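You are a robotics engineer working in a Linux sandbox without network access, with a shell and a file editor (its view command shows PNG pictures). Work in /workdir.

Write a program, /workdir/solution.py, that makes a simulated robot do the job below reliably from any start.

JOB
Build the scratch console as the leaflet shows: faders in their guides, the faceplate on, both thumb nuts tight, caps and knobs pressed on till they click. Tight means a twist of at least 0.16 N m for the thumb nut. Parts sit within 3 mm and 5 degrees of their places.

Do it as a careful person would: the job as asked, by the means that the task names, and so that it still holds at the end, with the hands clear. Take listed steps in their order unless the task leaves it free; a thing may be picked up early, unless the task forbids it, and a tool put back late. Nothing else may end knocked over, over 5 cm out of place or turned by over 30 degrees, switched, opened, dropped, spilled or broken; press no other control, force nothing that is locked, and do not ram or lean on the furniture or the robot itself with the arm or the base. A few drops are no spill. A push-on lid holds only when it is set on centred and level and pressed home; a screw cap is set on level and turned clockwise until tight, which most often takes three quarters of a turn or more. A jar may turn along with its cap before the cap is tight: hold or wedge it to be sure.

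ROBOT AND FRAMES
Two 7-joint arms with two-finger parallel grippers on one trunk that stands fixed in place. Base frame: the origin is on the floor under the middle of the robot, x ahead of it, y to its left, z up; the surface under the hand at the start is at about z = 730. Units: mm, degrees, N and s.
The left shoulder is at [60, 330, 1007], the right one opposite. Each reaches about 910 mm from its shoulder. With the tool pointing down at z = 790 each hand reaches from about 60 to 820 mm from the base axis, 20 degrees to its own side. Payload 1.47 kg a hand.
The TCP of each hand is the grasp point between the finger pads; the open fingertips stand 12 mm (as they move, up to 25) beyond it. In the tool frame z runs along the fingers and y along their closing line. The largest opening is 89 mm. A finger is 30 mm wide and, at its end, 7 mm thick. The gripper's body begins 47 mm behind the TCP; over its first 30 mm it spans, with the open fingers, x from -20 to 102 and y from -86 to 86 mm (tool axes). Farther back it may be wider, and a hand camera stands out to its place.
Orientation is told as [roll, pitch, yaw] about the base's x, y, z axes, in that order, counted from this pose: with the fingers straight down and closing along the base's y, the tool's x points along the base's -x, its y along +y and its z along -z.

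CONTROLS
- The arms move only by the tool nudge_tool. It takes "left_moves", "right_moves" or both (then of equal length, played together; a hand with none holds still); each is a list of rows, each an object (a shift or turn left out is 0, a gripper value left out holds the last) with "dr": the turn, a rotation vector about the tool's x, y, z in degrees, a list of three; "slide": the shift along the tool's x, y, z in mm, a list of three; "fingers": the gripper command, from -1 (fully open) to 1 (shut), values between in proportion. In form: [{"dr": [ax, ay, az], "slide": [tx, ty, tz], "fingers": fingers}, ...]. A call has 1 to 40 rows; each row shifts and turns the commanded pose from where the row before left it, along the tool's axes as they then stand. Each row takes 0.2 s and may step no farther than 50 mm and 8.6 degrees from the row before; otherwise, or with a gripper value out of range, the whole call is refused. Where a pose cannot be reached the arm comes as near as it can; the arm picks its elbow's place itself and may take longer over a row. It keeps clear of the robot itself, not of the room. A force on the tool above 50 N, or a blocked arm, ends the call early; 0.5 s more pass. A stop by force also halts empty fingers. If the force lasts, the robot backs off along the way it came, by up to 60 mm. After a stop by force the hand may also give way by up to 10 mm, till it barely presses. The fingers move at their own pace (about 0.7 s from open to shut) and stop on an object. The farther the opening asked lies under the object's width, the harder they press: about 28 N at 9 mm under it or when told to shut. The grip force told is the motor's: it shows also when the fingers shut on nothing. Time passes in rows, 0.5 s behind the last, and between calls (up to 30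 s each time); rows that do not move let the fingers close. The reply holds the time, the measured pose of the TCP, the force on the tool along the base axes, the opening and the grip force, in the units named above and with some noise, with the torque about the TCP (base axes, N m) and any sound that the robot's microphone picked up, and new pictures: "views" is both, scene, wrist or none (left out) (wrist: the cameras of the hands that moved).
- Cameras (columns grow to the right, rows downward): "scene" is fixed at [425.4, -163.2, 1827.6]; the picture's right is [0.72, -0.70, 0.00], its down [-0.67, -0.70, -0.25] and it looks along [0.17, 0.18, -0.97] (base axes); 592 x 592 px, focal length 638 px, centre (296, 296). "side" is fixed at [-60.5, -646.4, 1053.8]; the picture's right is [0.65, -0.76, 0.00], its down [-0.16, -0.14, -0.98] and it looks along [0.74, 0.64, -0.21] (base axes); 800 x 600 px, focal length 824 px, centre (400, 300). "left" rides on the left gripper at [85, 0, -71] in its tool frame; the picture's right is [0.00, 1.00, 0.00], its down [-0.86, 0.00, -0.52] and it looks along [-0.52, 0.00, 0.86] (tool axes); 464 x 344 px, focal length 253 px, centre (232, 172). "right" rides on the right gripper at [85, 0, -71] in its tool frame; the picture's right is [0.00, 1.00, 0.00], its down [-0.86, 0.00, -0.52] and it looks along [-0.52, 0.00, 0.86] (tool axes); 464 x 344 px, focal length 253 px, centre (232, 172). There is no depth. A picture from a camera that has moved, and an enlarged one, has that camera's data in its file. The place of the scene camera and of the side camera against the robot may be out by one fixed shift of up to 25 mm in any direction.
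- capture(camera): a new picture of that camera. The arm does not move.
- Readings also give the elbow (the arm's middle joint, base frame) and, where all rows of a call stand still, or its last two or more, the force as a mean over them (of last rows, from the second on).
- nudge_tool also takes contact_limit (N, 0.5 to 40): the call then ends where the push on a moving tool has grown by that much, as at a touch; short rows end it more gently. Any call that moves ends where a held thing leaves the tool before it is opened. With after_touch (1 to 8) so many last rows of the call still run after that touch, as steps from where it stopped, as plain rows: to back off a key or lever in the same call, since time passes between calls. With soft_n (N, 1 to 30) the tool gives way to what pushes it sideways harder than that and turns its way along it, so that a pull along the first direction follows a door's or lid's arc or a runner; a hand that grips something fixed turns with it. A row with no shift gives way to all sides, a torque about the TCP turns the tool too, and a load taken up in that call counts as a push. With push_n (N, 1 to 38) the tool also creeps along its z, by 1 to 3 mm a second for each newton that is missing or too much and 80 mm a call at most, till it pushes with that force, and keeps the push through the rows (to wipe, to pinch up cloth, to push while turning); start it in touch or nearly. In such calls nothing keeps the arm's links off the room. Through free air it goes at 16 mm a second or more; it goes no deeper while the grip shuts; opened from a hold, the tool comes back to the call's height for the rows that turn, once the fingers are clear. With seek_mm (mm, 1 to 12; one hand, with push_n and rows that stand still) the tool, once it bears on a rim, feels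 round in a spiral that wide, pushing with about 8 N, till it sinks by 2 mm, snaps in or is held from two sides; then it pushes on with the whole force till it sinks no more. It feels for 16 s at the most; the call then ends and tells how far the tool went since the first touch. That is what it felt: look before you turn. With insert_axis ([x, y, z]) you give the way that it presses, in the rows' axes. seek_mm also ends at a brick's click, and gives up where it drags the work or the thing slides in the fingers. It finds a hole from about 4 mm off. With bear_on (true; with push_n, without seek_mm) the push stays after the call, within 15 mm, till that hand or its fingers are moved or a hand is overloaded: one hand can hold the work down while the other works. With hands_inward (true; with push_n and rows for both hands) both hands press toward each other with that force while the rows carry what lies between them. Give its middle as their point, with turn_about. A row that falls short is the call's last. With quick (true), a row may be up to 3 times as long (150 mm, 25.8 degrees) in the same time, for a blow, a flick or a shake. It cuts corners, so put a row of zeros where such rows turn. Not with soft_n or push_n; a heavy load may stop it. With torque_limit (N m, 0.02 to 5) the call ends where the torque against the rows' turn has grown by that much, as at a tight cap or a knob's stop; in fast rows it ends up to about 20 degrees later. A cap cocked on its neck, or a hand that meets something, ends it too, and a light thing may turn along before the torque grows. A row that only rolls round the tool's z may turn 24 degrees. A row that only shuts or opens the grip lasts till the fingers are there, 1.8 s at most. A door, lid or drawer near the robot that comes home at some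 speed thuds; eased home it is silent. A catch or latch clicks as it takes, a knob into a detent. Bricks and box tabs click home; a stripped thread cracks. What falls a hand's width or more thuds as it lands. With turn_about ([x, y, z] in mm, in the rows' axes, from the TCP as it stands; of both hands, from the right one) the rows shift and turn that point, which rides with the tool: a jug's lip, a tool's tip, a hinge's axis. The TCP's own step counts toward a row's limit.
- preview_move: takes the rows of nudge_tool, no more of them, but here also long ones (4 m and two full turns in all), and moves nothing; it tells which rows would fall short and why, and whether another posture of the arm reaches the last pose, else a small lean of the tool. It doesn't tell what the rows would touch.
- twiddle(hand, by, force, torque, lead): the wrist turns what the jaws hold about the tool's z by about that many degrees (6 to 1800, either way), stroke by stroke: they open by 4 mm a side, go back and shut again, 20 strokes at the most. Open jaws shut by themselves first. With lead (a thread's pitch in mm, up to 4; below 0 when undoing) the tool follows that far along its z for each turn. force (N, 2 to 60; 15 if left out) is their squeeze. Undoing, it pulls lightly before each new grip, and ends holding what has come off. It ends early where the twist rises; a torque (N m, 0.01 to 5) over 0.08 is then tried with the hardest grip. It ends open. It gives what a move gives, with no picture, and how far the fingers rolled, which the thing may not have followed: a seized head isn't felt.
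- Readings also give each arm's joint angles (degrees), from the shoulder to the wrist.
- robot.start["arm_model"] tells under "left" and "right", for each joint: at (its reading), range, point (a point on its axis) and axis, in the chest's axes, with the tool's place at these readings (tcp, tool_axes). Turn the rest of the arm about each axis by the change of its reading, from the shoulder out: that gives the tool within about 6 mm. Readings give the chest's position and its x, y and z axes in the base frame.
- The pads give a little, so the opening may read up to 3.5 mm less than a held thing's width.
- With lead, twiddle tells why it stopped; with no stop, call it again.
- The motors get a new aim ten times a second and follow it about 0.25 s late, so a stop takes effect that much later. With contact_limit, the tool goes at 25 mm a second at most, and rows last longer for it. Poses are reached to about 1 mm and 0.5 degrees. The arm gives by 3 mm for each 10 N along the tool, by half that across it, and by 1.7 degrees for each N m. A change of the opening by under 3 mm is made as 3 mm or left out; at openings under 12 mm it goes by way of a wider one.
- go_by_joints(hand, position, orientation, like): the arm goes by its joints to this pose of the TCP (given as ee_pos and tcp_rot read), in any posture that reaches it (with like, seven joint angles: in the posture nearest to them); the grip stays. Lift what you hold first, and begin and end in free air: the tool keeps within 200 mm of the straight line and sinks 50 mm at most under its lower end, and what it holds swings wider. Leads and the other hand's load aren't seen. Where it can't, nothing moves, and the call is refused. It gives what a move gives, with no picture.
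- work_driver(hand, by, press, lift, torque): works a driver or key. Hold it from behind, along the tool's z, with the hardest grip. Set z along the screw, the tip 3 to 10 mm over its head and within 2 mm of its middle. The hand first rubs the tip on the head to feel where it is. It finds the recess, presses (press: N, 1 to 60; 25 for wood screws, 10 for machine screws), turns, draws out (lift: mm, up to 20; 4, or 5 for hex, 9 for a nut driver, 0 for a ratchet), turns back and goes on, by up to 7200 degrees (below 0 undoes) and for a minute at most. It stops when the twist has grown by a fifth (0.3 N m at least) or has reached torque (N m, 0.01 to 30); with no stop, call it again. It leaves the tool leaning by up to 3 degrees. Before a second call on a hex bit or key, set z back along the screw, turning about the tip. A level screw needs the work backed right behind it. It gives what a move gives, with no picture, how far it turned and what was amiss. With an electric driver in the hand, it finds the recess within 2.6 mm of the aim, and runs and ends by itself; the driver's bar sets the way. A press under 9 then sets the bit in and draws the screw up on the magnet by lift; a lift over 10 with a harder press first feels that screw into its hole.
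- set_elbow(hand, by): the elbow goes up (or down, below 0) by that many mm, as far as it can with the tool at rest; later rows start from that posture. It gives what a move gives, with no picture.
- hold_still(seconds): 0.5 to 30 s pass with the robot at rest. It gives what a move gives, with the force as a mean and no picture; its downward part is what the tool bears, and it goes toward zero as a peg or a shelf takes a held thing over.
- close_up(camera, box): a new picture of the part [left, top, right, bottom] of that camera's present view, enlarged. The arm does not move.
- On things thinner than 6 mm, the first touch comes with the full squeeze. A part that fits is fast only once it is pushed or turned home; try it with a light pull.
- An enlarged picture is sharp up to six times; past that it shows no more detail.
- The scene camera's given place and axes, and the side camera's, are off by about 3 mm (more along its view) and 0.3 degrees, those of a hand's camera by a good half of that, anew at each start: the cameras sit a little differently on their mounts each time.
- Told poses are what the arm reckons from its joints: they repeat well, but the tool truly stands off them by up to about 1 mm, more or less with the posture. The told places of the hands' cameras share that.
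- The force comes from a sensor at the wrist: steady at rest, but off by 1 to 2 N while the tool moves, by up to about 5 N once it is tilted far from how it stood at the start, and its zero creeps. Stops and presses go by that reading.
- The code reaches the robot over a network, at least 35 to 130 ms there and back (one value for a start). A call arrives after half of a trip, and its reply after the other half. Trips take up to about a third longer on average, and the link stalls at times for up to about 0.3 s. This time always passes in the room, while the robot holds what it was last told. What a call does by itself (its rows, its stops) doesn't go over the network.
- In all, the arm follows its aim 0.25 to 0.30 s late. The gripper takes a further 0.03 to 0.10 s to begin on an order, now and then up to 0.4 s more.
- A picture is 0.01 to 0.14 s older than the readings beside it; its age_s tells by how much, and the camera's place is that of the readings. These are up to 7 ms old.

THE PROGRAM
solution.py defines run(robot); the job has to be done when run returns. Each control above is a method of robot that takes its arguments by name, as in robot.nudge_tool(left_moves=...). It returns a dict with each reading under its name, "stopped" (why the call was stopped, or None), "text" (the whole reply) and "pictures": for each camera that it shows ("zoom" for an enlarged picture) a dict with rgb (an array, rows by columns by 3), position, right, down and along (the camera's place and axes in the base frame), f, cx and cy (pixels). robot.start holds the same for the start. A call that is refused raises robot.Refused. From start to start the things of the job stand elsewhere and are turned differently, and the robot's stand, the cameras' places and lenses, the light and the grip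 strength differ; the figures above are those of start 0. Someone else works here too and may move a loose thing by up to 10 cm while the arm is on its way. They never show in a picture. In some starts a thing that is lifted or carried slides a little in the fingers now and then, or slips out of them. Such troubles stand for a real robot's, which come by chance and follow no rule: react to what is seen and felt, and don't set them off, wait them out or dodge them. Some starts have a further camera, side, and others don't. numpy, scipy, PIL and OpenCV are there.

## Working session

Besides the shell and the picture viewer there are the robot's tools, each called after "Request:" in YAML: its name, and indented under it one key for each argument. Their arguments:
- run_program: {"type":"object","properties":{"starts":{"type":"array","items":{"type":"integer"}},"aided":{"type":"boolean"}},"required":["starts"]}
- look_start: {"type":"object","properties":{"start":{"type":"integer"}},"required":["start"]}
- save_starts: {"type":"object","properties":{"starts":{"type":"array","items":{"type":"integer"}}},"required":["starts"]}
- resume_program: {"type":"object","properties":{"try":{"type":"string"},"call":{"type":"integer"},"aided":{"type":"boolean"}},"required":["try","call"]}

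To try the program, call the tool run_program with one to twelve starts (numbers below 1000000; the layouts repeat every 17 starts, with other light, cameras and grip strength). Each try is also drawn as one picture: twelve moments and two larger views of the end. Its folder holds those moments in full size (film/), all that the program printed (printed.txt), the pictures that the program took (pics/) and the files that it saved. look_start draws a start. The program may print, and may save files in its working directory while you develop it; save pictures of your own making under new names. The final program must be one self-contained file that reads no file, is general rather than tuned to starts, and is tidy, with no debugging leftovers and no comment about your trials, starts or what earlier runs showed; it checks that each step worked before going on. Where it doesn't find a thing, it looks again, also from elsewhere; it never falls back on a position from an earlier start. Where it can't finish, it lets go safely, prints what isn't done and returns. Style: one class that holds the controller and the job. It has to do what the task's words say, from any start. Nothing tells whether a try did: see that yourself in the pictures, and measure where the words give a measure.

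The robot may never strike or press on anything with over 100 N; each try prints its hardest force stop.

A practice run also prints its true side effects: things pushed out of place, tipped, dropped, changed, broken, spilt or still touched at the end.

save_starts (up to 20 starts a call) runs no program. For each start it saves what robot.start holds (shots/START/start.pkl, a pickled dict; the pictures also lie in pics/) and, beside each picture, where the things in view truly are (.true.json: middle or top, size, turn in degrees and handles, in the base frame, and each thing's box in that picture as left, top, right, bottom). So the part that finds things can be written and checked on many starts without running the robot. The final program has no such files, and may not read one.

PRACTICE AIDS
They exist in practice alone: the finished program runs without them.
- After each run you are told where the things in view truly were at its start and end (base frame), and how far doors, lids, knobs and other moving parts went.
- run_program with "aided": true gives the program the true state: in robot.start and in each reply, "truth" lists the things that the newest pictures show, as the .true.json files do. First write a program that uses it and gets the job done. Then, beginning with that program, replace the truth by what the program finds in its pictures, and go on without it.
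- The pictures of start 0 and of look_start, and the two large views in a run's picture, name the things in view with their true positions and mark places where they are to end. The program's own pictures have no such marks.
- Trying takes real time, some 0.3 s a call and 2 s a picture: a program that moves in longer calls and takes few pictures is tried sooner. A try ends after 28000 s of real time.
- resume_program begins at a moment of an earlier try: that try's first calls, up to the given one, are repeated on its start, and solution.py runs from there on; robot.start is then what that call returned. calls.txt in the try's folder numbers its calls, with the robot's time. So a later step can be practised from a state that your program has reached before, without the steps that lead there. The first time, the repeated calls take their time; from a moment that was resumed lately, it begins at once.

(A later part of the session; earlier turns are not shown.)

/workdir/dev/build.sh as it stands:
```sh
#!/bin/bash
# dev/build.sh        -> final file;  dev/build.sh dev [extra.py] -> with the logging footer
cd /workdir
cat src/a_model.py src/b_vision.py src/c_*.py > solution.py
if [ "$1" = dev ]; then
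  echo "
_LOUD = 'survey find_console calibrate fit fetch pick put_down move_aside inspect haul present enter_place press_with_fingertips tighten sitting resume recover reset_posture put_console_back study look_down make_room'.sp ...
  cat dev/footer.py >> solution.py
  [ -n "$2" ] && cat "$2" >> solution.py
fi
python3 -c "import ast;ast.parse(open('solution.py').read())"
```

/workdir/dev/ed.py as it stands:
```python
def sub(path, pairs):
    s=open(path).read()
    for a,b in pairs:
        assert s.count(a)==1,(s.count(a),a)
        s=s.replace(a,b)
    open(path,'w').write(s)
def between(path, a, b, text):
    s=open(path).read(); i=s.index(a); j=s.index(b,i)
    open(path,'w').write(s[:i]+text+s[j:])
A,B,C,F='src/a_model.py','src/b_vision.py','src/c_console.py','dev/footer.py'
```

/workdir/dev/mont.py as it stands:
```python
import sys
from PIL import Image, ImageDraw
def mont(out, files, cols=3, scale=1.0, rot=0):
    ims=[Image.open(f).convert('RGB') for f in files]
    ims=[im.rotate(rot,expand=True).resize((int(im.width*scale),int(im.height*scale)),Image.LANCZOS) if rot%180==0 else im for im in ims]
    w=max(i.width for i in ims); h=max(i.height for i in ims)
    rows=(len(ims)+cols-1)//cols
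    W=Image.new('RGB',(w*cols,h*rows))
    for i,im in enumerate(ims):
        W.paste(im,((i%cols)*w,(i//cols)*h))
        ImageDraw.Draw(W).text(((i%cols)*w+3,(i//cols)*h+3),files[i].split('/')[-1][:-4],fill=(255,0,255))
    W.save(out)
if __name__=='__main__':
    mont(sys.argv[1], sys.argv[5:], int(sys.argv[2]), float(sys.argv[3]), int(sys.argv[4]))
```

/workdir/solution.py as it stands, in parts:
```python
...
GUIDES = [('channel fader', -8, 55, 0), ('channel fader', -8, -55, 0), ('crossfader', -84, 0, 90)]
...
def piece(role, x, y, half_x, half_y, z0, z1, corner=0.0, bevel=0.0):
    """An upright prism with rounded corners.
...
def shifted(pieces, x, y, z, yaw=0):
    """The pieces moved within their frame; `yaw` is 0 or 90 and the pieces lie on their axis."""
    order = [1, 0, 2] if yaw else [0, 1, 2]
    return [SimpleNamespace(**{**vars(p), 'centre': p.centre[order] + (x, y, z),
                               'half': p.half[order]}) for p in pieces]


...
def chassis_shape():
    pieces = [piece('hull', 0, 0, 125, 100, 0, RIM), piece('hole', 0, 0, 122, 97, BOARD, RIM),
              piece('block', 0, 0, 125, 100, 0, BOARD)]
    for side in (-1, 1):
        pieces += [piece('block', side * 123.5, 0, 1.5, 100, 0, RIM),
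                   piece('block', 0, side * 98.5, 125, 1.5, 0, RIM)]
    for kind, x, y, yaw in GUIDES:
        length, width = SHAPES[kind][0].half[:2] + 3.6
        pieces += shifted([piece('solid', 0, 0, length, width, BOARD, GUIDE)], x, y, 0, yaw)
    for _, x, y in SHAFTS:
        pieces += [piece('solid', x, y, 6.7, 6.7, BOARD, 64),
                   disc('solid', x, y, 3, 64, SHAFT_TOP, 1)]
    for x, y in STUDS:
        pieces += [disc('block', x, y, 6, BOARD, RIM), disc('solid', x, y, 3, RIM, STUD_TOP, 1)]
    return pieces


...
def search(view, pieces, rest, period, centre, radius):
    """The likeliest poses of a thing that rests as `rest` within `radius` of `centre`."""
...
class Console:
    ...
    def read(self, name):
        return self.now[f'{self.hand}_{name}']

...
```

```bash
cd /workdir; ls tmp | head -60; ls runs | head -30; ls runs/001*/pics | head -20
```

```text
a1.png
a2.png
a3.png
a4.png
cal14.npy
cal9.npy
log.txt
m.png
m1.png
m2.png
m3.png
p1.txt
p2.txt
sc0.png
sc12.png
sc6.png
src_014
002_start0
003_start0
004_start14
005_start9
006_start1
006_start10
006_start11
006_start14
006_start15
006_start2
006_start3
006_start5
006_start6
006_start7
007_start9
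008_start9
009_start9
010_start9
011_start9
012_start7
013_start0
014_start1
014_start14
014_start7
014_start9
015_start1
015_start10
015_start11
015_start14
015_start2ls: cannot access 'runs/001*/pics': No such file or directory
```

```bash
cd /workdir; ls -la runs/002_start0/pics runs/002_start0 | head -40; ls -la tmp/*.png
```

```text
runs/002_start0:
total 9272
drwxr-xr-x  4 agent agent    4096 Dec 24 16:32 .
drwxr-xr-x 63 agent agent    4096 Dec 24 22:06 ..
-rw-r--r--  1 agent agent     229 Jan  1  1970 calls.txt
-rw-r--r--  1 agent agent  482399 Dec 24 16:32 ch.pkl
-rw-r--r--  1 agent agent  231774 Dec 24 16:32 ch.png
-rw-r--r--  1 agent agent  482489 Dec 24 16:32 ch_z.pkl
-rw-r--r--  1 agent agent  228975 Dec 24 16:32 ch_z.png
drwxr-xr-x  2 agent agent    4096 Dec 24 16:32 film
-rw-r--r--  1 agent agent  845680 Jan  1  1970 film.png
-rw-r--r--  1 agent agent  482349 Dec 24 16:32 leaf_r.pkl
-rw-r--r--  1 agent agent  238817 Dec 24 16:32 leaf_r.png
-rw-r--r--  1 agent agent  482439 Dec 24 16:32 leaf_r0.pkl
-rw-r--r--  1 agent agent  212497 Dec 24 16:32 leaf_r0.png
-rw-r--r--  1 agent agent  482439 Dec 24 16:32 leaf_r1.pkl
-rw-r--r--  1 agent agent  223622 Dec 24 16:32 leaf_r1.png
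-rw-r--r--  1 agent agent  482439 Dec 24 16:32 leaf_r2.pkl
-rw-r--r--  1 agent agent  224917 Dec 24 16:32 leaf_r2.png
-rw-r--r--  1 agent agent  482439 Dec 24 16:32 leaf_r3.pkl
-rw-r--r--  1 agent agent  211009 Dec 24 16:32 leaf_r3.png
-rw-r--r--  1 agent agent  482439 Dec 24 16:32 leaf_r4.pkl
-rw-r--r--  1 agent agent  230119 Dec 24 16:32 leaf_r4.png
-rw-r--r--  1 agent agent  482439 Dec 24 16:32 leaf_r5.pkl
-rw-r--r--  1 agent agent  228524 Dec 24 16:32 leaf_r5.png
-rw-r--r--  1 agent agent 1443259 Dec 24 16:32 leaf_side.pkl
-rw-r--r--  1 agent agent  770583 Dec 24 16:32 leaf_side.png
drwxr-xr-x  2 agent agent    4096 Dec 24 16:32 pics
-rw-r--r--  1 agent agent    5183 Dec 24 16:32 printed.txt
-rw-r--r--  1 agent agent    3832 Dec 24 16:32 solution.py

runs/002_start0/pics:
total 4588
drwxr-xr-x 2 agent agent   4096 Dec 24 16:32 .
drwxr-xr-x 4 agent agent   4096 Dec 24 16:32 ..
-rw-r--r-- 1 agent agent    193 Jan  1  1970 000_left.json
-rw-r--r-- 1 agent agent 194923 Jan  1  1970 000_left.png
-rw-r--r-- 1 agent agent    194 Jan  1  1970 000_right.json
-rw-r--r-- 1 agent agent 234738 Jan  1  1970 000_right.png
-rw-r--r-- 1 agent agent    196 Jan  1  1970 000_scene.json
-rw-r--r-- 1 agent agent  765269 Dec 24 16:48 tmp/a1.png
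-rw-r--r-- 1 agent agent  790445 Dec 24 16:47 tmp/a2.png
-rw-r--r-- 1 agent agent  787575 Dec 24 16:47 tmp/a3.png
-rw-r--r-- 1 agent agent  858937 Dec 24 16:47 tmp/a4.png
-rw-r--r-- 1 agent agent 1911743 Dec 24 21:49 tmp/m.png
-rw-r--r-- 1 agent agent 1411511 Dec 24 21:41 tmp/m1.png
-rw-r--r-- 1 agent agent 1342888 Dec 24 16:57 tmp/m2.png
-rw-r--r-- 1 agent agent 3248970 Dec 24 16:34 tmp/m3.png
-rw-r--r-- 1 agent agent 2760504 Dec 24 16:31 tmp/sc0.png
-rw-r--r-- 1 agent agent 2436752 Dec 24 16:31 tmp/sc12.png
-rw-r--r-- 1 agent agent 3026107 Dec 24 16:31 tmp/sc6.png
```

View /workdir/runs/002_start0/leaf_side.png

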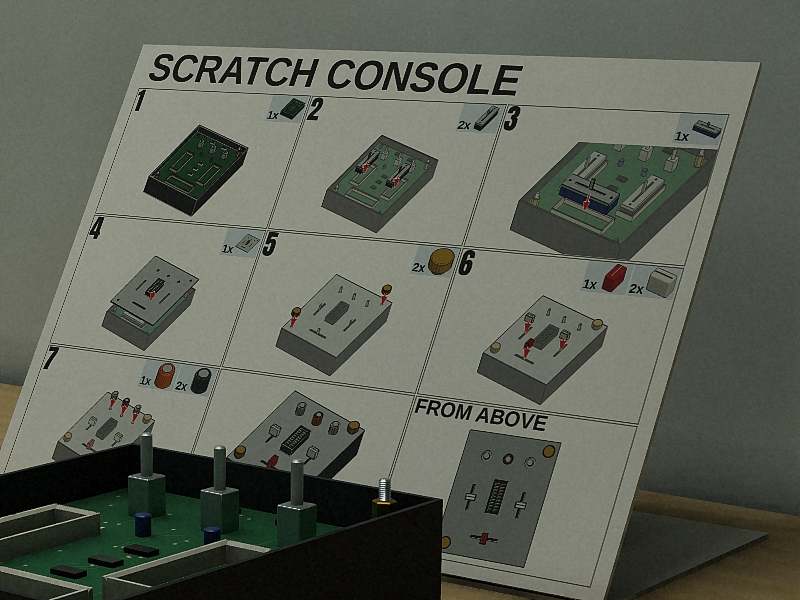

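```bash
cd /workdir; python3 dev/mont.py tmp/m.png 3 1 0 runs/002_start0/leaf_r[0-5].png; ls -la tmp/m.png
```

```text
-rw-r--r-- 1 agent agent 1332644 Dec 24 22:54 tmp/m.png
```

View /workdir/tmp/m.png

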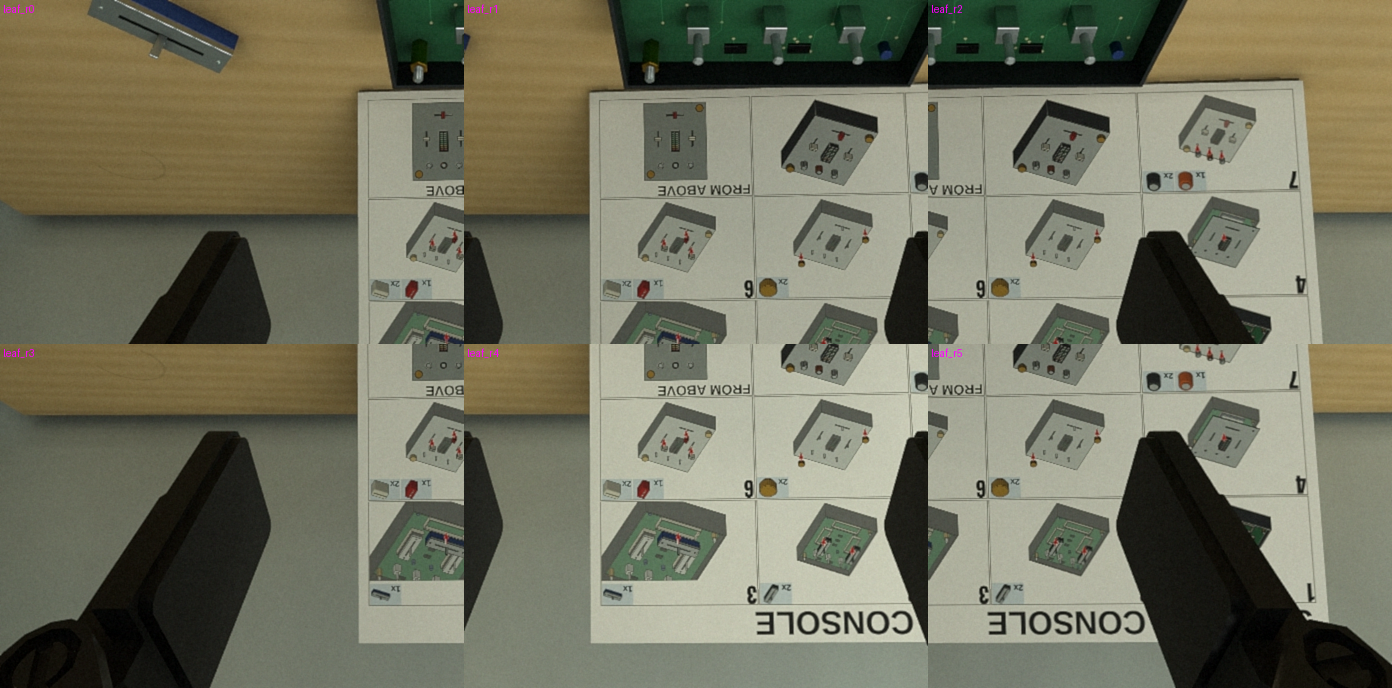

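```bash
cd /workdir; dev/build.sh; cat > dev/unused.py <<'EOF'
import ast,re,collections
src=open('solution.py').read(); tree=ast.parse(src)
words=collections.Counter(re.findall(r'[A-Za-z_]\w*',src))
for n in ast.walk(tree):
    if isinstance(n,(ast.FunctionDef,ast.ClassDef)) and words[n.name]<2: print('unused def',n.name)
    if isinstance(n,(ast.Import,ast.ImportFrom)):
        for a in n.names:
            if words[(a.asname or a.name)]<2: print('unused import',a.name)
    if isinstance(n,ast.FunctionDef):
        st={x.id for x in ast.walk(n) if isinstance(x,ast.Name) and isinstance(x.ctx,ast.Store)}|{a.arg for a in n.args.args}
        ld={x.id for x in ast.walk(n) if isinstance(x,ast.Name) and isinstance(x.ctx,ast.Load)}
        if st-ld-{'_','self'}: print(n.name,'unused locals',st-ld-{'_','self'})
for n in tree.body:
    if isinstance(n,ast.Assign):
        for x in ast.walk(n.targets[0]):
            if isinstance(x,ast.Name) and words[x.id]<2: print('unused const',x.id)
print([l for l in src.split('\n') if re.search(r'truth|open\(|pickle|print\(|start \d|trial',l)])
EOF
python3 dev/unused.py; wc solution.py; python3 -c "import solution"
```

```text
plate_shape unused locals {'kind'}
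unused def run
unused def __init__
["            print(f'Stopped: {trouble}. Not fitted:',", "            print('The console is built, but could not be slid back to where it stood.')", "            print('The console is built.')"]
 1805 10089 84379 solution.py
```

```bash
cd /workdir; python3 - <<'EOF'
import sys; sys.path.insert(0,'dev')
from ed import *
sub(A,[("""    for kind, x, y, yaw in GUIDES:
        pieces += shifted([piece('hole', 0, 0, 29.3""","""    for _, x, y, yaw in GUIDES:
        pieces += shifted([piece('hole', 0, 0, 29.3""")])
EOF
dev/build.sh; python3 dev/unused.py | head -3; md5sum solution.py; rm -rf tmp/src_020; cp -r src tmp/src_020
```

```text
unused def run
unused def __init__
["            print(f'Stopped: {trouble}. Not fitted:',", "            print('The console is built, but could not be slid back to where it stood.')", "            print('The console is built.')"]
4e6c199ae460253c4405de36f87e7a74  solution.py
```

Request:
run_program:
  starts: [101,102,103,104,105,106]

```text
start 101: the program ran to its end; ended at 1441 s after 620 calls; force stops 0; side effects: none; picture: runs/020_start101/film.png
truly, at the start (base frame, mm): channel fader middle [449.0, -94.0, 751.0], turned -100.0 degrees; channel fader middle [588.0, -163.0, 751.0], turned 119.0 degrees; crossfader middle [381.0, -326.0, 751.0], turned -89.0 degrees; faceplate middle [613.0, 391.0, 740.0], turned -99.0 degrees; channel fader cap middle [688.0, -83.0, 736.0], turned 7.0 degrees; channel fader cap middle [716.0, -175.0, 736.0], turned -137.0 degrees; crossfader cap middle [668.0, -315.0, 736.0], turned 174.0 degrees; thumb nut middle [468.0, -316.0, 739.0], turned -145.0 degrees; thumb nut middle [653.0, -232.0, 739.0], turned 100.0 degrees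; filter knob middle [348.0, -203.0, 740.0], turned 115.0 degrees; master knob middle [627.0, -100.0, 740.0], turned -79.0 degrees; filter knob middle [544.0, -219.0, 740.0], turned 1.0 degrees; console chassis middle [580.0, 50.0, 773.0], turned -90.0 degrees
truly, at the end (base frame, mm): channel fader middle [569.0, 105.0, 794.0], turned -90.0 degrees; channel fader middle [568.0, -4.0, 794.0], turned 90.0 degrees; crossfader middle [493.0, 51.0, 794.0], turned 0.0 degrees; faceplate middle [577.0, 50.0, 806.0], turned -90.0 degrees; channel fader cap middle [568.0, -4.0, 812.0], turned -90.0 degrees; channel fader cap middle [569.0, 105.0, 812.0], turned -90.0 degrees; crossfader cap middle [493.0, 51.0, 812.0], turned 0.0 degrees; thumb nut middle [681.0, -30.0, 807.0], turned -141.0 degrees; thumb nut middle [472.0, 131.0, 807.0], turned -130.0 degrees; filter knob middle [655.0, 98.0, 811.0], turned 130.0 degrees; master knob middle [655.0, 50.0, 811.0], turned -105.0 degrees; filter knob middle [655.0, 2.0, 811.0], turned -29.0 degrees
The console is built.

start 102: the program ran to its end; ended at 2598 s after 1062 calls; force stops 0; side effects: none; picture: runs/020_start102/film.png
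truly, at the start (base frame, mm): channel fader middle [546.0, -285.0, 751.0], turned 167.0 degrees; channel fader middle [478.0, -3.0, 751.0], turned -42.0 degrees; crossfader middle [797.0, -221.0, 751.0], turned -42.0 degrees; faceplate middle [665.0, 322.0, 740.0], turned -173.0 degrees; channel fader cap middle [570.0, -144.0, 736.0], turned 129.0 degrees; channel fader cap middle [602.0, -300.0, 736.0], turned 147.0 degrees; crossfader cap middle [700.0, -309.0, 736.0], turned 80.0 degrees; thumb nut middle [651.0, -85.0, 739.0], turned 5.0 degrees; thumb nut middle [743.0, -111.0, 739.0], turned -20.0 degrees; filter knob middle [463.0, -317.0, 740.0], turned -91.0 degrees; master knob middle [706.0, -235.0, 740.0], turned -176.0 degrees; filter knob middle [725.0, -191.0, 740.0], turned 47.0 degrees; console chassis middle [680.0, 50.0, 773.0], turned -90.0 degrees
truly, at the end (base frame, mm): channel fader middle [501.0, -6.0, 794.0], turned 89.0 degrees; channel fader middle [503.0, 104.0, 794.0], turned -91.0 degrees; crossfader middle [426.0, 50.0, 794.0], turned -1.0 degrees; faceplate middle [509.0, 49.0, 806.0], turned -91.0 degrees; channel fader cap middle [501.0, -6.0, 812.0], turned -91.0 degrees; channel fader cap middle [503.0, 104.0, 812.0], turned 89.0 degrees; crossfader cap middle [426.0, 50.0, 812.0], turned -1.0 degrees; thumb nut middle [613.0, -33.0, 807.0], turned 18.0 degrees; filter knob middle [589.0, 95.0, 811.0], turned -59.0 degrees; master knob middle [588.0, 47.0, 811.0], turned -168.0 degrees; filter knob middle [631.0, -48.0, 808.0], turned 37.0 degrees
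Stopped: no filter knob was found. Not fitted: filter knob

start 103: the program ran to its end; ended at 1226 s after 558 calls; force stops 0; side effects: none; picture: runs/020_start103/film.png
truly, at the start (base frame, mm): channel fader middle [503.0, 110.0, 751.0], turned 1.0 degrees; channel fader middle [464.0, -356.0, 751.0], turned -172.0 degrees; crossfader middle [683.0, -272.0, 751.0], turned 25.0 degrees; faceplate middle [714.0, 415.0, 740.0], turned 125.0 degrees; channel fader cap middle [710.0, -160.0, 736.0], turned -75.0 degrees; channel fader cap middle [559.0, -224.0, 736.0], turned 10.0 degrees; crossfader cap middle [454.0, -104.0, 736.0], turned -148.0 degrees; thumb nut middle [630.0, -359.0, 739.0], turned -8.0 degrees; thumb nut middle [857.0, -283.0, 739.0], turned 118.0 degrees; filter knob middle [580.0, -323.0, 740.0], turned -29.0 degrees; master knob middle [638.0, -190.0, 740.0], turned 125.0 degrees; filter knob middle [439.0, -47.0, 740.0], turned 41.0 degrees; console chassis middle [680.0, 50.0, 773.0], turned -90.0 degrees
truly, at the end (base frame, mm): channel fader middle [668.0, -4.0, 794.0], turned -92.0 degrees; channel fader middle [672.0, 105.0, 794.0], turned -92.0 degrees; crossfader middle [595.0, 54.0, 794.0], turned 178.0 degrees; faceplate middle [678.0, 50.0, 806.0], turned -92.0 degrees; channel fader cap middle [668.0, -4.0, 812.0], turned -92.0 degrees; channel fader cap middle [672.0, 105.0, 812.0], turned 88.0 degrees; crossfader cap middle [595.0, 54.0, 812.0], turned 178.0 degrees; thumb nut middle [780.0, -33.0, 807.0], turned -7.0 degrees; thumb nut middle [576.0, 134.0, 807.0], turned 98.0 degrees; filter knob middle [758.0, 95.0, 811.0], turned 14.0 degrees; master knob middle [756.0, 48.0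, 811.0], turned 150.0 degrees; filter knob middle [754.0, 0.0, 811.0], turned -21.0 degrees
The console is built.

start 104: the program ran to its end; ended at 1057 s after 427 calls; force stops 0; side effects: none; picture: runs/020_start104/film.png
truly, at the start (base frame, mm): channel fader middle [529.0, -217.0, 751.0], turned -40.0 degrees; channel fader middle [427.0, -237.0, 751.0], turned 107.0 degrees; crossfader middle [598.0, -306.0, 751.0], turned -106.0 degrees; faceplate middle [462.0, 211.0, 740.0], turned 99.0 degrees; channel fader cap middle [701.0, -474.0, 736.0], turned -27.0 degrees; channel fader cap middle [727.0, -180.0, 736.0], turned 99.0 degrees; crossfader cap middle [714.0, -235.0, 736.0], turned 11.0 degrees; thumb nut middle [347.0, -453.0, 739.0], turned -107.0 degrees; thumb nut middle [714.0, -413.0, 739.0], turned -95.0 degrees; filter knob middle [603.0, -201.0, 740.0], turned 145.0 degrees; master knob middle [407.0, -139.0, 740.0], turned 51.0 degrees; filter knob middle [468.0, -338.0, 740.0], turned 40.0 degrees; console chassis middle [580.0, -50.0, 773.0], turned -90.0 degrees
truly, at the end (base frame, mm): channel fader middle [572.0, -105.0, 794.0], turned -90.0 degrees; channel fader middle [572.0, 5.0, 794.0], turned 90.0 degrees; crossfader middle [496.0, -50.0, 794.0], turned 0.0 degrees; faceplate middle [580.0, -50.0, 806.0], turned -90.0 degrees; channel fader cap middle [572.0, 5.0, 812.0], turned -91.0 degrees; channel fader cap middle [572.0, -105.0, 812.0], turned 90.0 degrees; crossfader cap middle [496.0, -50.0, 812.0], turned 180.0 degrees; thumb nut middle [685.0, -130.0, 807.0], turned -85.0 degrees; thumb nut middle [475.0, 30.0, 807.0], turned -74.0 degrees; filter knob middle [658.0, -98.0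, 811.0], turned 55.0 degrees; master knob middle [658.0, -50.0, 811.0], turned 45.0 degrees; filter knob middle [658.0, -2.0, 811.0], turned 71.0 degrees
The console is built.

start 105: the program ran to its end; ended at 1161 s after 543 calls; force stops 0; side effects: none; picture: runs/020_start105/film.png
truly, at the start (base frame, mm): channel fader middle [718.0, -178.0, 751.0], turned -17.0 degrees; channel fader middle [624.0, -210.0, 751.0], turned -163.0 degrees; crossfader middle [771.0, -281.0, 751.0], turned 94.0 degrees; faceplate middle [534.0, 310.0, 740.0], turned 54.0 degrees; channel fader cap middle [530.0, -279.0, 736.0], turned -127.0 degrees; channel fader cap middle [532.0, -179.0, 736.0], turned -137.0 degrees; crossfader cap middle [425.0, -34.0, 736.0], turned -138.0 degrees; thumb nut middle [337.0, -142.0, 739.0], turned 31.0 degrees; thumb nut middle [589.0, -330.0, 739.0], turned -18.0 degrees; filter knob middle [421.0, -224.0, 740.0], turned -6.0 degrees; master knob middle [823.0, -355.0, 740.0], turned -150.0 degrees; filter knob middle [838.0, -58.0, 740.0], turned 56.0 degrees; console chassis middle [630.0, 0.0, 773.0], turned -90.0 degrees
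truly, at the end (base frame, mm): channel fader middle [619.0, -56.0, 794.0], turned -90.0 degrees; channel fader middle [620.0, 53.0, 794.0], turned -91.0 degrees; crossfader middle [545.0, -1.0, 794.0], turned 179.0 degrees; faceplate middle [628.0, -1.0, 806.0], turned -91.0 degrees; channel fader cap middle [619.0, -56.0, 812.0], turned -91.0 degrees; channel fader cap middle [620.0, 53.0, 812.0], turned -91.0 degrees; crossfader cap middle [545.0, -1.0, 812.0], turned 0.0 degrees; thumb nut middle [733.0, -82.0, 807.0], turned -4.0 degrees; thumb nut middle [524.0, 80.0, 807.0], turned 5.0 degrees; filter knob middle [707.0, 46.0, 811.0], turned 14.0 degrees; master knob middle [706.0, -2.0, 811.0], turned -141.0 degrees; filter knob middle [706.0, -50.0, 811.0], turned 91.0 degrees
The console is built.

start 106: the program ran to its end; ended at 1285 s after 545 calls; force stops 0; side effects: none; picture: runs/020_start106/film.png
truly, at the start (base frame, mm): channel fader middle [451.0, -93.0, 751.0], turned -54.0 degrees; channel fader middle [505.0, -212.0, 751.0], turned 95.0 degrees; crossfader middle [744.0, -414.0, 751.0], turned 90.0 degrees; faceplate middle [611.0, 312.0, 740.0], turned -81.0 degrees; channel fader cap middle [523.0, -325.0, 736.0], turned 95.0 degrees; channel fader cap middle [629.0, -352.0, 736.0], turned -132.0 degrees; crossfader cap middle [784.0, -338.0, 736.0], turned -102.0 degrees; thumb nut middle [720.0, -253.0, 739.0], turned 137.0 degrees; thumb nut middle [599.0, -193.0, 739.0], turned 65.0 degrees; filter knob middle [574.0, -134.0, 740.0], turned 164.0 degrees; master knob middle [481.0, -278.0, 740.0], turned -48.0 degrees; filter knob middle [584.0, -254.0, 740.0], turned -21.0 degrees; console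 chassis middle [680.0, 50.0, 773.0], turned -90.0 degrees
truly, at the end (base frame, mm): channel fader middle [673.0, 105.0, 794.0], turned -90.0 degrees; channel fader middle [673.0, -4.0, 794.0], turned 90.0 degrees; crossfader middle [598.0, 51.0, 794.0], turned 180.0 degrees; faceplate middle [681.0, 51.0, 806.0], turned -90.0 degrees; channel fader cap middle [673.0, 105.0, 812.0], turned 90.0 degrees; channel fader cap middle [673.0, -4.0, 812.0], turned -90.0 degrees; crossfader cap middle [598.0, 51.0, 812.0], turned 0.0 degrees; thumb nut middle [577.0, 131.0, 807.0], turned 101.0 degrees; thumb nut middle [786.0, -30.0, 807.0], turned 51.0 degrees; filter knob middle [759.0, 2.0, 811.0], turned 132.0 degrees; master knob middle [759.0, 50.0, 811.0], turned -12.0 degrees; filter knob middle [760.0, 98.0, 811.0], turned 9.0 degrees
The console is built.
```

View /workdir/runs/020_start102/film.png

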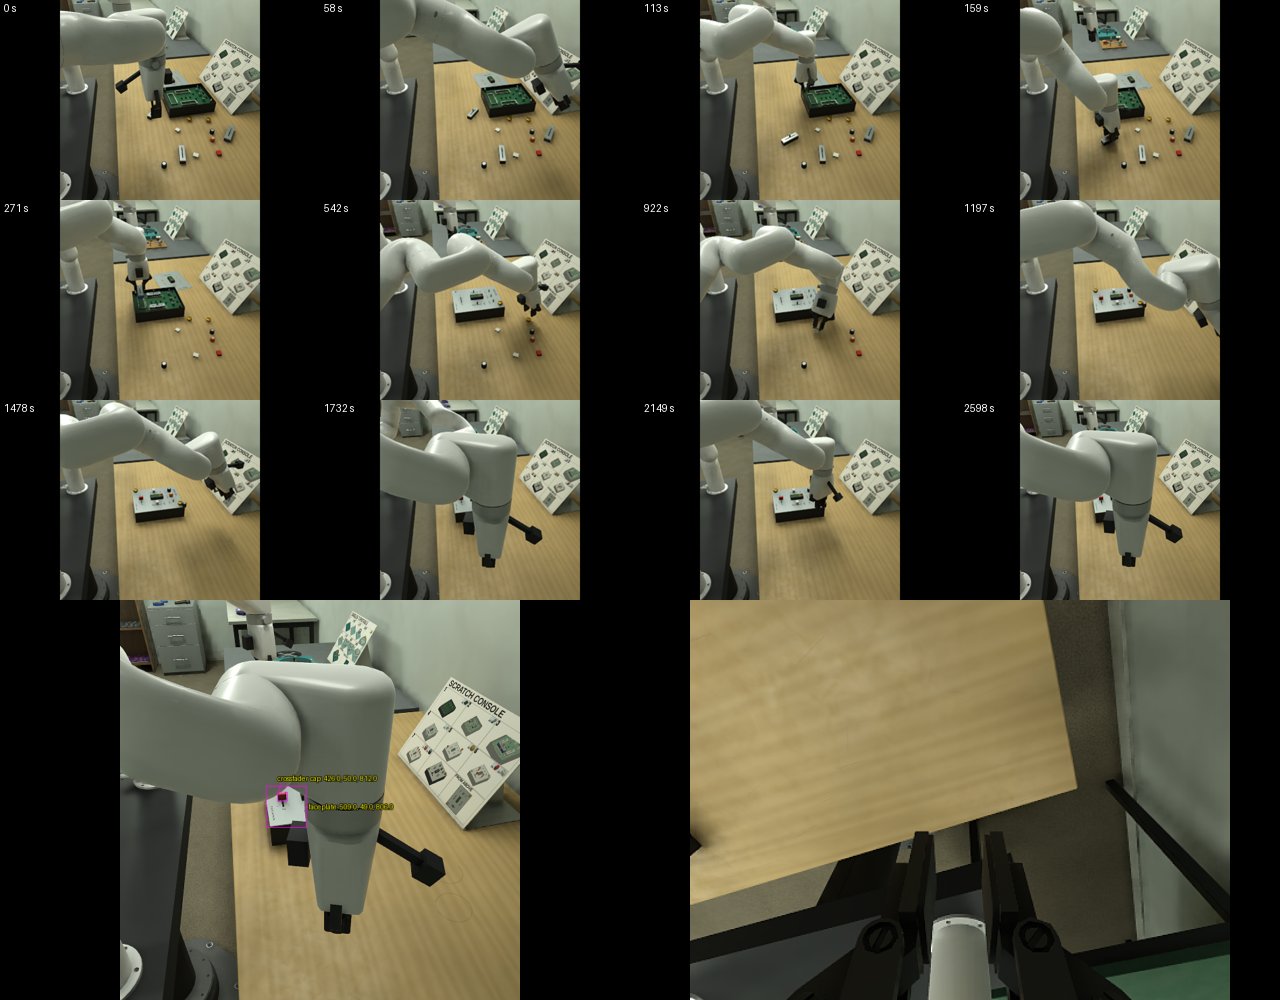

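```bash
cd /workdir; D=runs/020_start102; ls $D/pics | wc -l; ls $D/pics | tail -8; wc -l $D/calls.txt; grep -n -i "stopped\|left the" $D/calls.txt | head; sed -n '1,5p' $D/calls.txt | cut -c1-200
```

```text
766
989_left.json
989_left.png
994_zoom.json
994_zoom.png
996_zoom.json
996_zoom.png
998_zoom.json
998_zoom.png
1062 runs/020_start102/calls.txt
1 3.6 s go_by_joints
2 7.1 s go_by_joints
3 8.7 s nudge_tool
4 13.2 s nudge_tool
5 13.2 s capture
```

```bash
cd /workdir; D=runs/020_start102; awk '$2>1380 && $2<1640' $D/calls.txt | awk '{printf "%s:%s:%s ", $1,$2,substr($4,1,4)}'; echo; cat $D/pics/989_left.json; cat $D/pics/994_zoom.json; cat dev/mont.py
```

```text
596:1390.2:nudg 597:1396.4:nudg 598:1396.5:clos 599:1398.9:nudg 600:1399.0:clos 601:1403.6:nudg 602:1403.7:clos 603:1407.3:nudg 604:1407.4:clos 605:1415.5:nudg 606:1421.6:nudg 607:1421.6:clos 608:1424.1:nudg 609:1424.2:clos 610:1427.2:nudg 611:1427.3:clos 612:1431.1:nudg 613:1431.1:clos 614:1437.4:nudg 615:1442.7:nudg 616:1443.9:nudg 617:1448.5:nudg 618:1448.5:clos 619:1451.5:nudg 620:1451.6:clos 621:1452.9:nudg 622:1455.3:nudg 623:1455.4:capt 624:1455.5:clos 625:1459.0:nudg 626:1459.1:capt 627:1459.1:clos 628:1463.6:nudg 629:1463.7:capt 630:1464.9:nudg 631:1466.8:go_b 632:1469.0:nudg 633:1469.1:capt 634:1469.2:clos 635:1473.2:nudg 636:1473.3:capt 637:1477.5:nudg 638:1477.6:capt 639:1480.2:nudg 640:1480.3:capt 641:1485.2:nudg 642:1485.2:capt 643:1488.3:nudg 644:1488.3:capt 645:1492.2:nudg 646:1492.2:capt 647:1493.3:nudg 648:1499.1:nudg 649:1499.1:clos 650:1500.3:nudg 651:1502.5:go_b 652:1505.1:nudg 653:1505.2:clos 654:1507.6:nudg 655:1507.6:clos 656:1511.3:nudg 657:1511.3:clos 658:1542.3:nudg 659:1548.2:nudg 660:1548.2:clos 661:1551.3:nudg 662:1551.3:clos 663:1553.8:nudg 664:1553.8:clos 665:1557.6:nudg 666:1557.7:clos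 667:1566.1:nudg 668:1572.2:nudg 669:1572.2:clos 670:1577.1:nudg 671:1577.1:clos 672:1579.6:nudg 673:1579.6:clos 674:1583.5:nudg 675:1583.5:clos 676:1596.4:nudg 677:1601.4:nudg 678:1601.5:capt 679:1601.6:clos 680:1605.0:nudg 681:1605.1:capt 682:1605.1:clos 683:1609.5:nudg 684:1609.6:capt 685:1613.4:nudg 686:1613.5:capt 687:1616.7:nudg 688:1616.8:capt 689:1616.9:clos 690:1621.7:nudg 691:1621.8:capt 692:1625.6:nudg 693:1625.7:capt 694:1628.9:nudg 695:1629.0:capt 696:1631.8:nudg 697:1631.9:capt 698:1635.8:nudg 699:1635.8:capt 700:1636.8:nudg 
{"position": [790.7, 421.3, 1049.2], "right": [0.1174, -0.9931, -0.0047], "down": [-0.993, -0.1174, 0.0131], "along": [-0.0136, 0.0032, -0.9999], "f": 253.2, "cx": 232.0, "cy": 172.0, "age_s": 0.114}{"position": [555.9, 169.6, 1014.3], "right": [0.8453, -0.5345, -0.0048], "down": [-0.4552, -0.7247, 0.5173], "along": [-0.2799, -0.435, -0.8557], "f": 253.2, "cx": 232.0, "cy": 172.0, "age_s": 0.123}import sys
from PIL import Image, ImageDraw
def mont(out, files, cols=3, scale=1.0, rot=0):
    ims=[Image.open(f).convert('RGB') for f in files]
    ims=[im.rotate(rot,expand=True).resize((int(im.width*scale),int(im.height*scale)),Image.LANCZOS) if rot%180==0 else im for im in ims]
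    w=max(i.width for i in ims); h=max(i.height for i in ims)
    rows=(len(ims)+cols-1)//cols
    W=Image.new('RGB',(w*cols,h*rows))
    for i,im in enumerate(ims):
        W.paste(im,((i%cols)*w,(i//cols)*h))
        ImageDraw.Draw(W).text(((i%cols)*w+3,(i//cols)*h+3),files[i].split('/')[-1][:-4],fill=(255,0,255))
    W.save(out)
if __name__=='__main__':
    mont(sys.argv[1], sys.argv[5:], int(sys.argv[2]), float(sys.argv[3]), int(sys.argv[4]))
```

```bash
cd /workdir; D=runs/020_start102/pics; python3 dev/mont.py tmp/m.png 3 1 0 $D/649_*.png $D/653_*.png $D/655_*.png $D/657_*.png $D/660_*.png $D/662_*.png $D/664_*.png $D/666_*.png $D/671_*.png
```

```text
Traceback (most recent call last):
  File "/workdir/dev/mont.py", line 14, in <module>
    mont(sys.argv[1], sys.argv[5:], int(sys.argv[2]), float(sys.argv[3]), int(sys.argv[4]))
    ~~~~^^^^^^^^^^^^^^^^^^^^^^^^^^^^^^^^^^^^^^^^^^^^^^^^^^^^^^^^^^^^^^^^^^^^^^^^^^^^^^^^^^^
  File "/workdir/dev/mont.py", line 4, in mont
    ims=[Image.open(f).convert('RGB') for f in files]
         ~~~~~~~~~~^^^
FileNotFoundError: [Errno 2] No such file or directory: 'runs/020_start102/pics/649_*.png'
```

View /workdir/tmp/m.png

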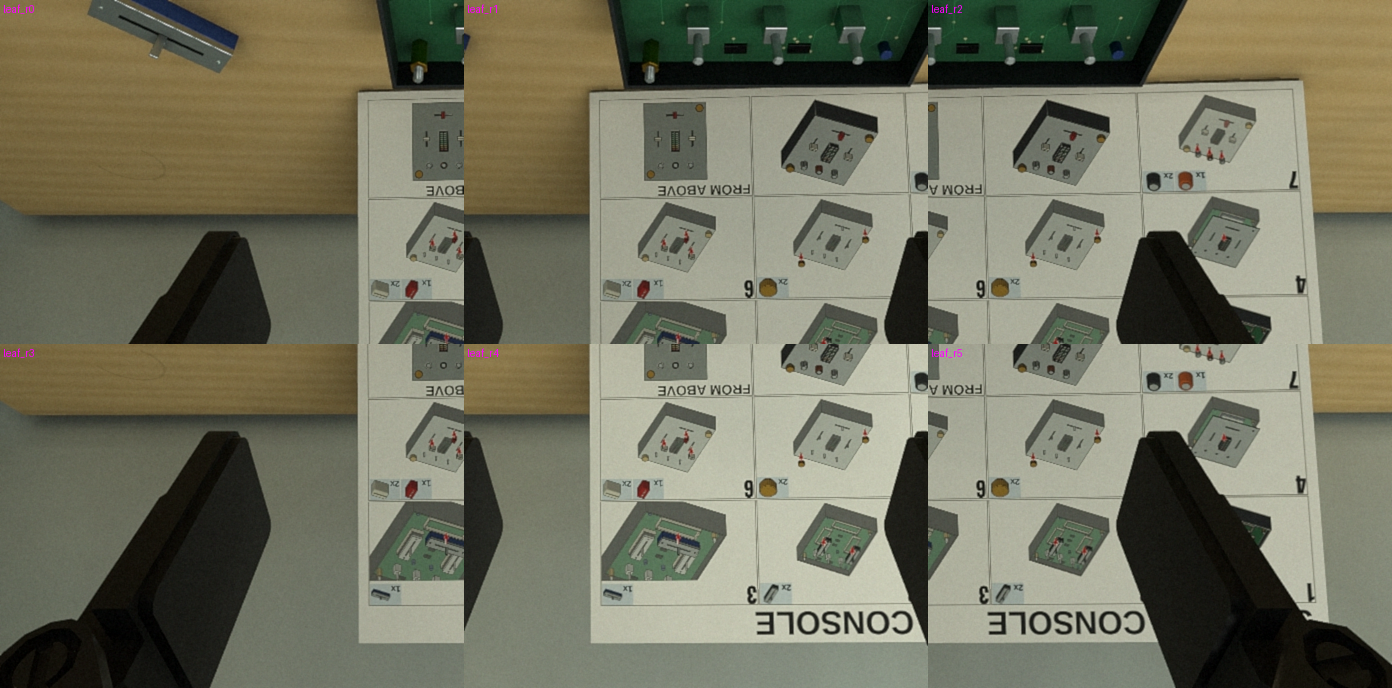

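```bash
cd /workdir; D=runs/020_start102/pics; ls $D | grep png | sort -n | awk -F_ '$1>470 && $1<720' | tr '\n' ' '; awk '$2>1150 && $2<1400' runs/020_start102/calls.txt | awk '{printf "%s:%s:%s ", $1,$2,substr($4,1,4)}'
```

```text
472_right.png 473_zoom.png 485_zoom.png 488_right.png 489_zoom.png 495_right.png 496_zoom.png 511_zoom.png 514_right.png 515_zoom.png 521_right.png 522_zoom.png 537_zoom.png 540_right.png 541_zoom.png 550_zoom.png 552_zoom.png 554_zoom.png 559_right.png 560_zoom.png 562_right.png 563_zoom.png 565_right.png 567_right.png 568_zoom.png 570_right.png 572_right.png 574_right.png 576_right.png 578_right.png 580_right.png 586_zoom.png 588_zoom.png 590_zoom.png 592_zoom.png 595_zoom.png 597_zoom.png 599_zoom.png 602_zoom.png 605_zoom.png 607_zoom.png 609_zoom.png 611_zoom.png 615_left.png 616_zoom.png 618_left.png 619_zoom.png 621_left.png 623_left.png 625_left.png 626_zoom.png 628_left.png 631_left.png 633_left.png 635_left.png 639_left.png 642_zoom.png 644_zoom.png 646_zoom.png 648_zoom.png 651_zoom.png 653_zoom.png 656_zoom.png 658_zoom.png 661_zoom.png 663_zoom.png 665_zoom.png 667_zoom.png 672_zoom.png 674_zoom.png 677_right.png 678_zoom.png 680_right.png 681_zoom.png 683_right.png 687_right.png 688_zoom.png 690_right.png 693_right.png 695_right.png 697_right.png 699_right.png 701_right.png 704_zoom.png 708_zoom.png 710_zoom.png 712_zoom.png 715_zoom.png 717_zoom.png 719_zoom.png 503:1151.5:nudg 504:1151.5:clos 505:1152.9:nudg 506:1154.9:nudg 507:1157.6:go_b 508:1159.8:nudg 509:1159.8:capt 510:1159.9:clos 511:1163.5:nudg 512:1163.5:capt 513:1163.6:clos 514:1168.0:nudg 515:1168.1:capt 516:1171.3:nudg 517:1171.4:capt 518:1171.5:clos 519:1175.7:nudg 520:1175.8:capt 521:1180.0:nudg 522:1180.1:capt 523:1182.7:nudg 524:1182.8:capt 525:1187.4:nudg 526:1187.5:capt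 527:1190.5:nudg 528:1190.6:capt 529:1194.5:nudg 530:1194.5:capt 531:1195.5:nudg 532:1196.8:nudg 533:1200.5:go_b 534:1205.5:nudg 535:1205.5:clos 536:1210.2:nudg 537:1210.2:clos 538:1212.6:nudg 539:1212.7:clos 540:1216.5:nudg 541:1216.6:clos 542:1247.6:nudg 543:1253.4:nudg 544:1253.5:clos 545:1256.5:nudg 546:1256.6:clos 547:1259.0:nudg 548:1259.1:clos 549:1262.7:nudg 550:1262.8:clos 551:1270.6:nudg 552:1276.7:nudg 553:1276.7:clos 554:1281.6:nudg 555:1281.6:clos 556:1284.0:nudg 557:1284.1:clos 558:1287.7:nudg 559:1287.8:clos 560:1300.4:nudg 561:1301.6:nudg 562:1306.6:nudg 563:1306.7:capt 564:1306.8:clos 565:1310.1:nudg 566:1310.1:capt 567:1310.2:clos 568:1314.5:nudg 569:1314.6:capt 570:1318.4:nudg 571:1318.5:capt 572:1321.7:nudg 573:1321.8:capt 574:1321.9:clos 575:1326.8:nudg 576:1326.8:capt 577:1330.7:nudg 578:1330.7:capt 579:1334.0:nudg 580:1334.0:capt 581:1336.8:nudg 582:1336.9:capt 583:1338.2:nudg 584:1340.3:go_b 585:1343.1:nudg 586:1343.2:capt 587:1344.2:nudg 588:1348.0:nudg 589:1348.1:clos 590:1352.7:nudg 591:1352.8:clos 592:1355.2:nudg 593:1355.3:clos 594:1359.1:nudg 595:1359.2:clos 596:1390.2:nudg 597:1396.4:nudg 598:1396.5:clos 599:1398.9:nudg 600:1399.0:clos 
```

```bash
cd /workdir; D=runs/020_start102/pics; python3 dev/mont.py tmp/m.png 4 0.8 0 $(for n in 586 588 590 592 595 597 599 602 605 607 609 611 642 644 646 648; do ls $D/${n}_*.png; done)
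```

```text
(no output)
```

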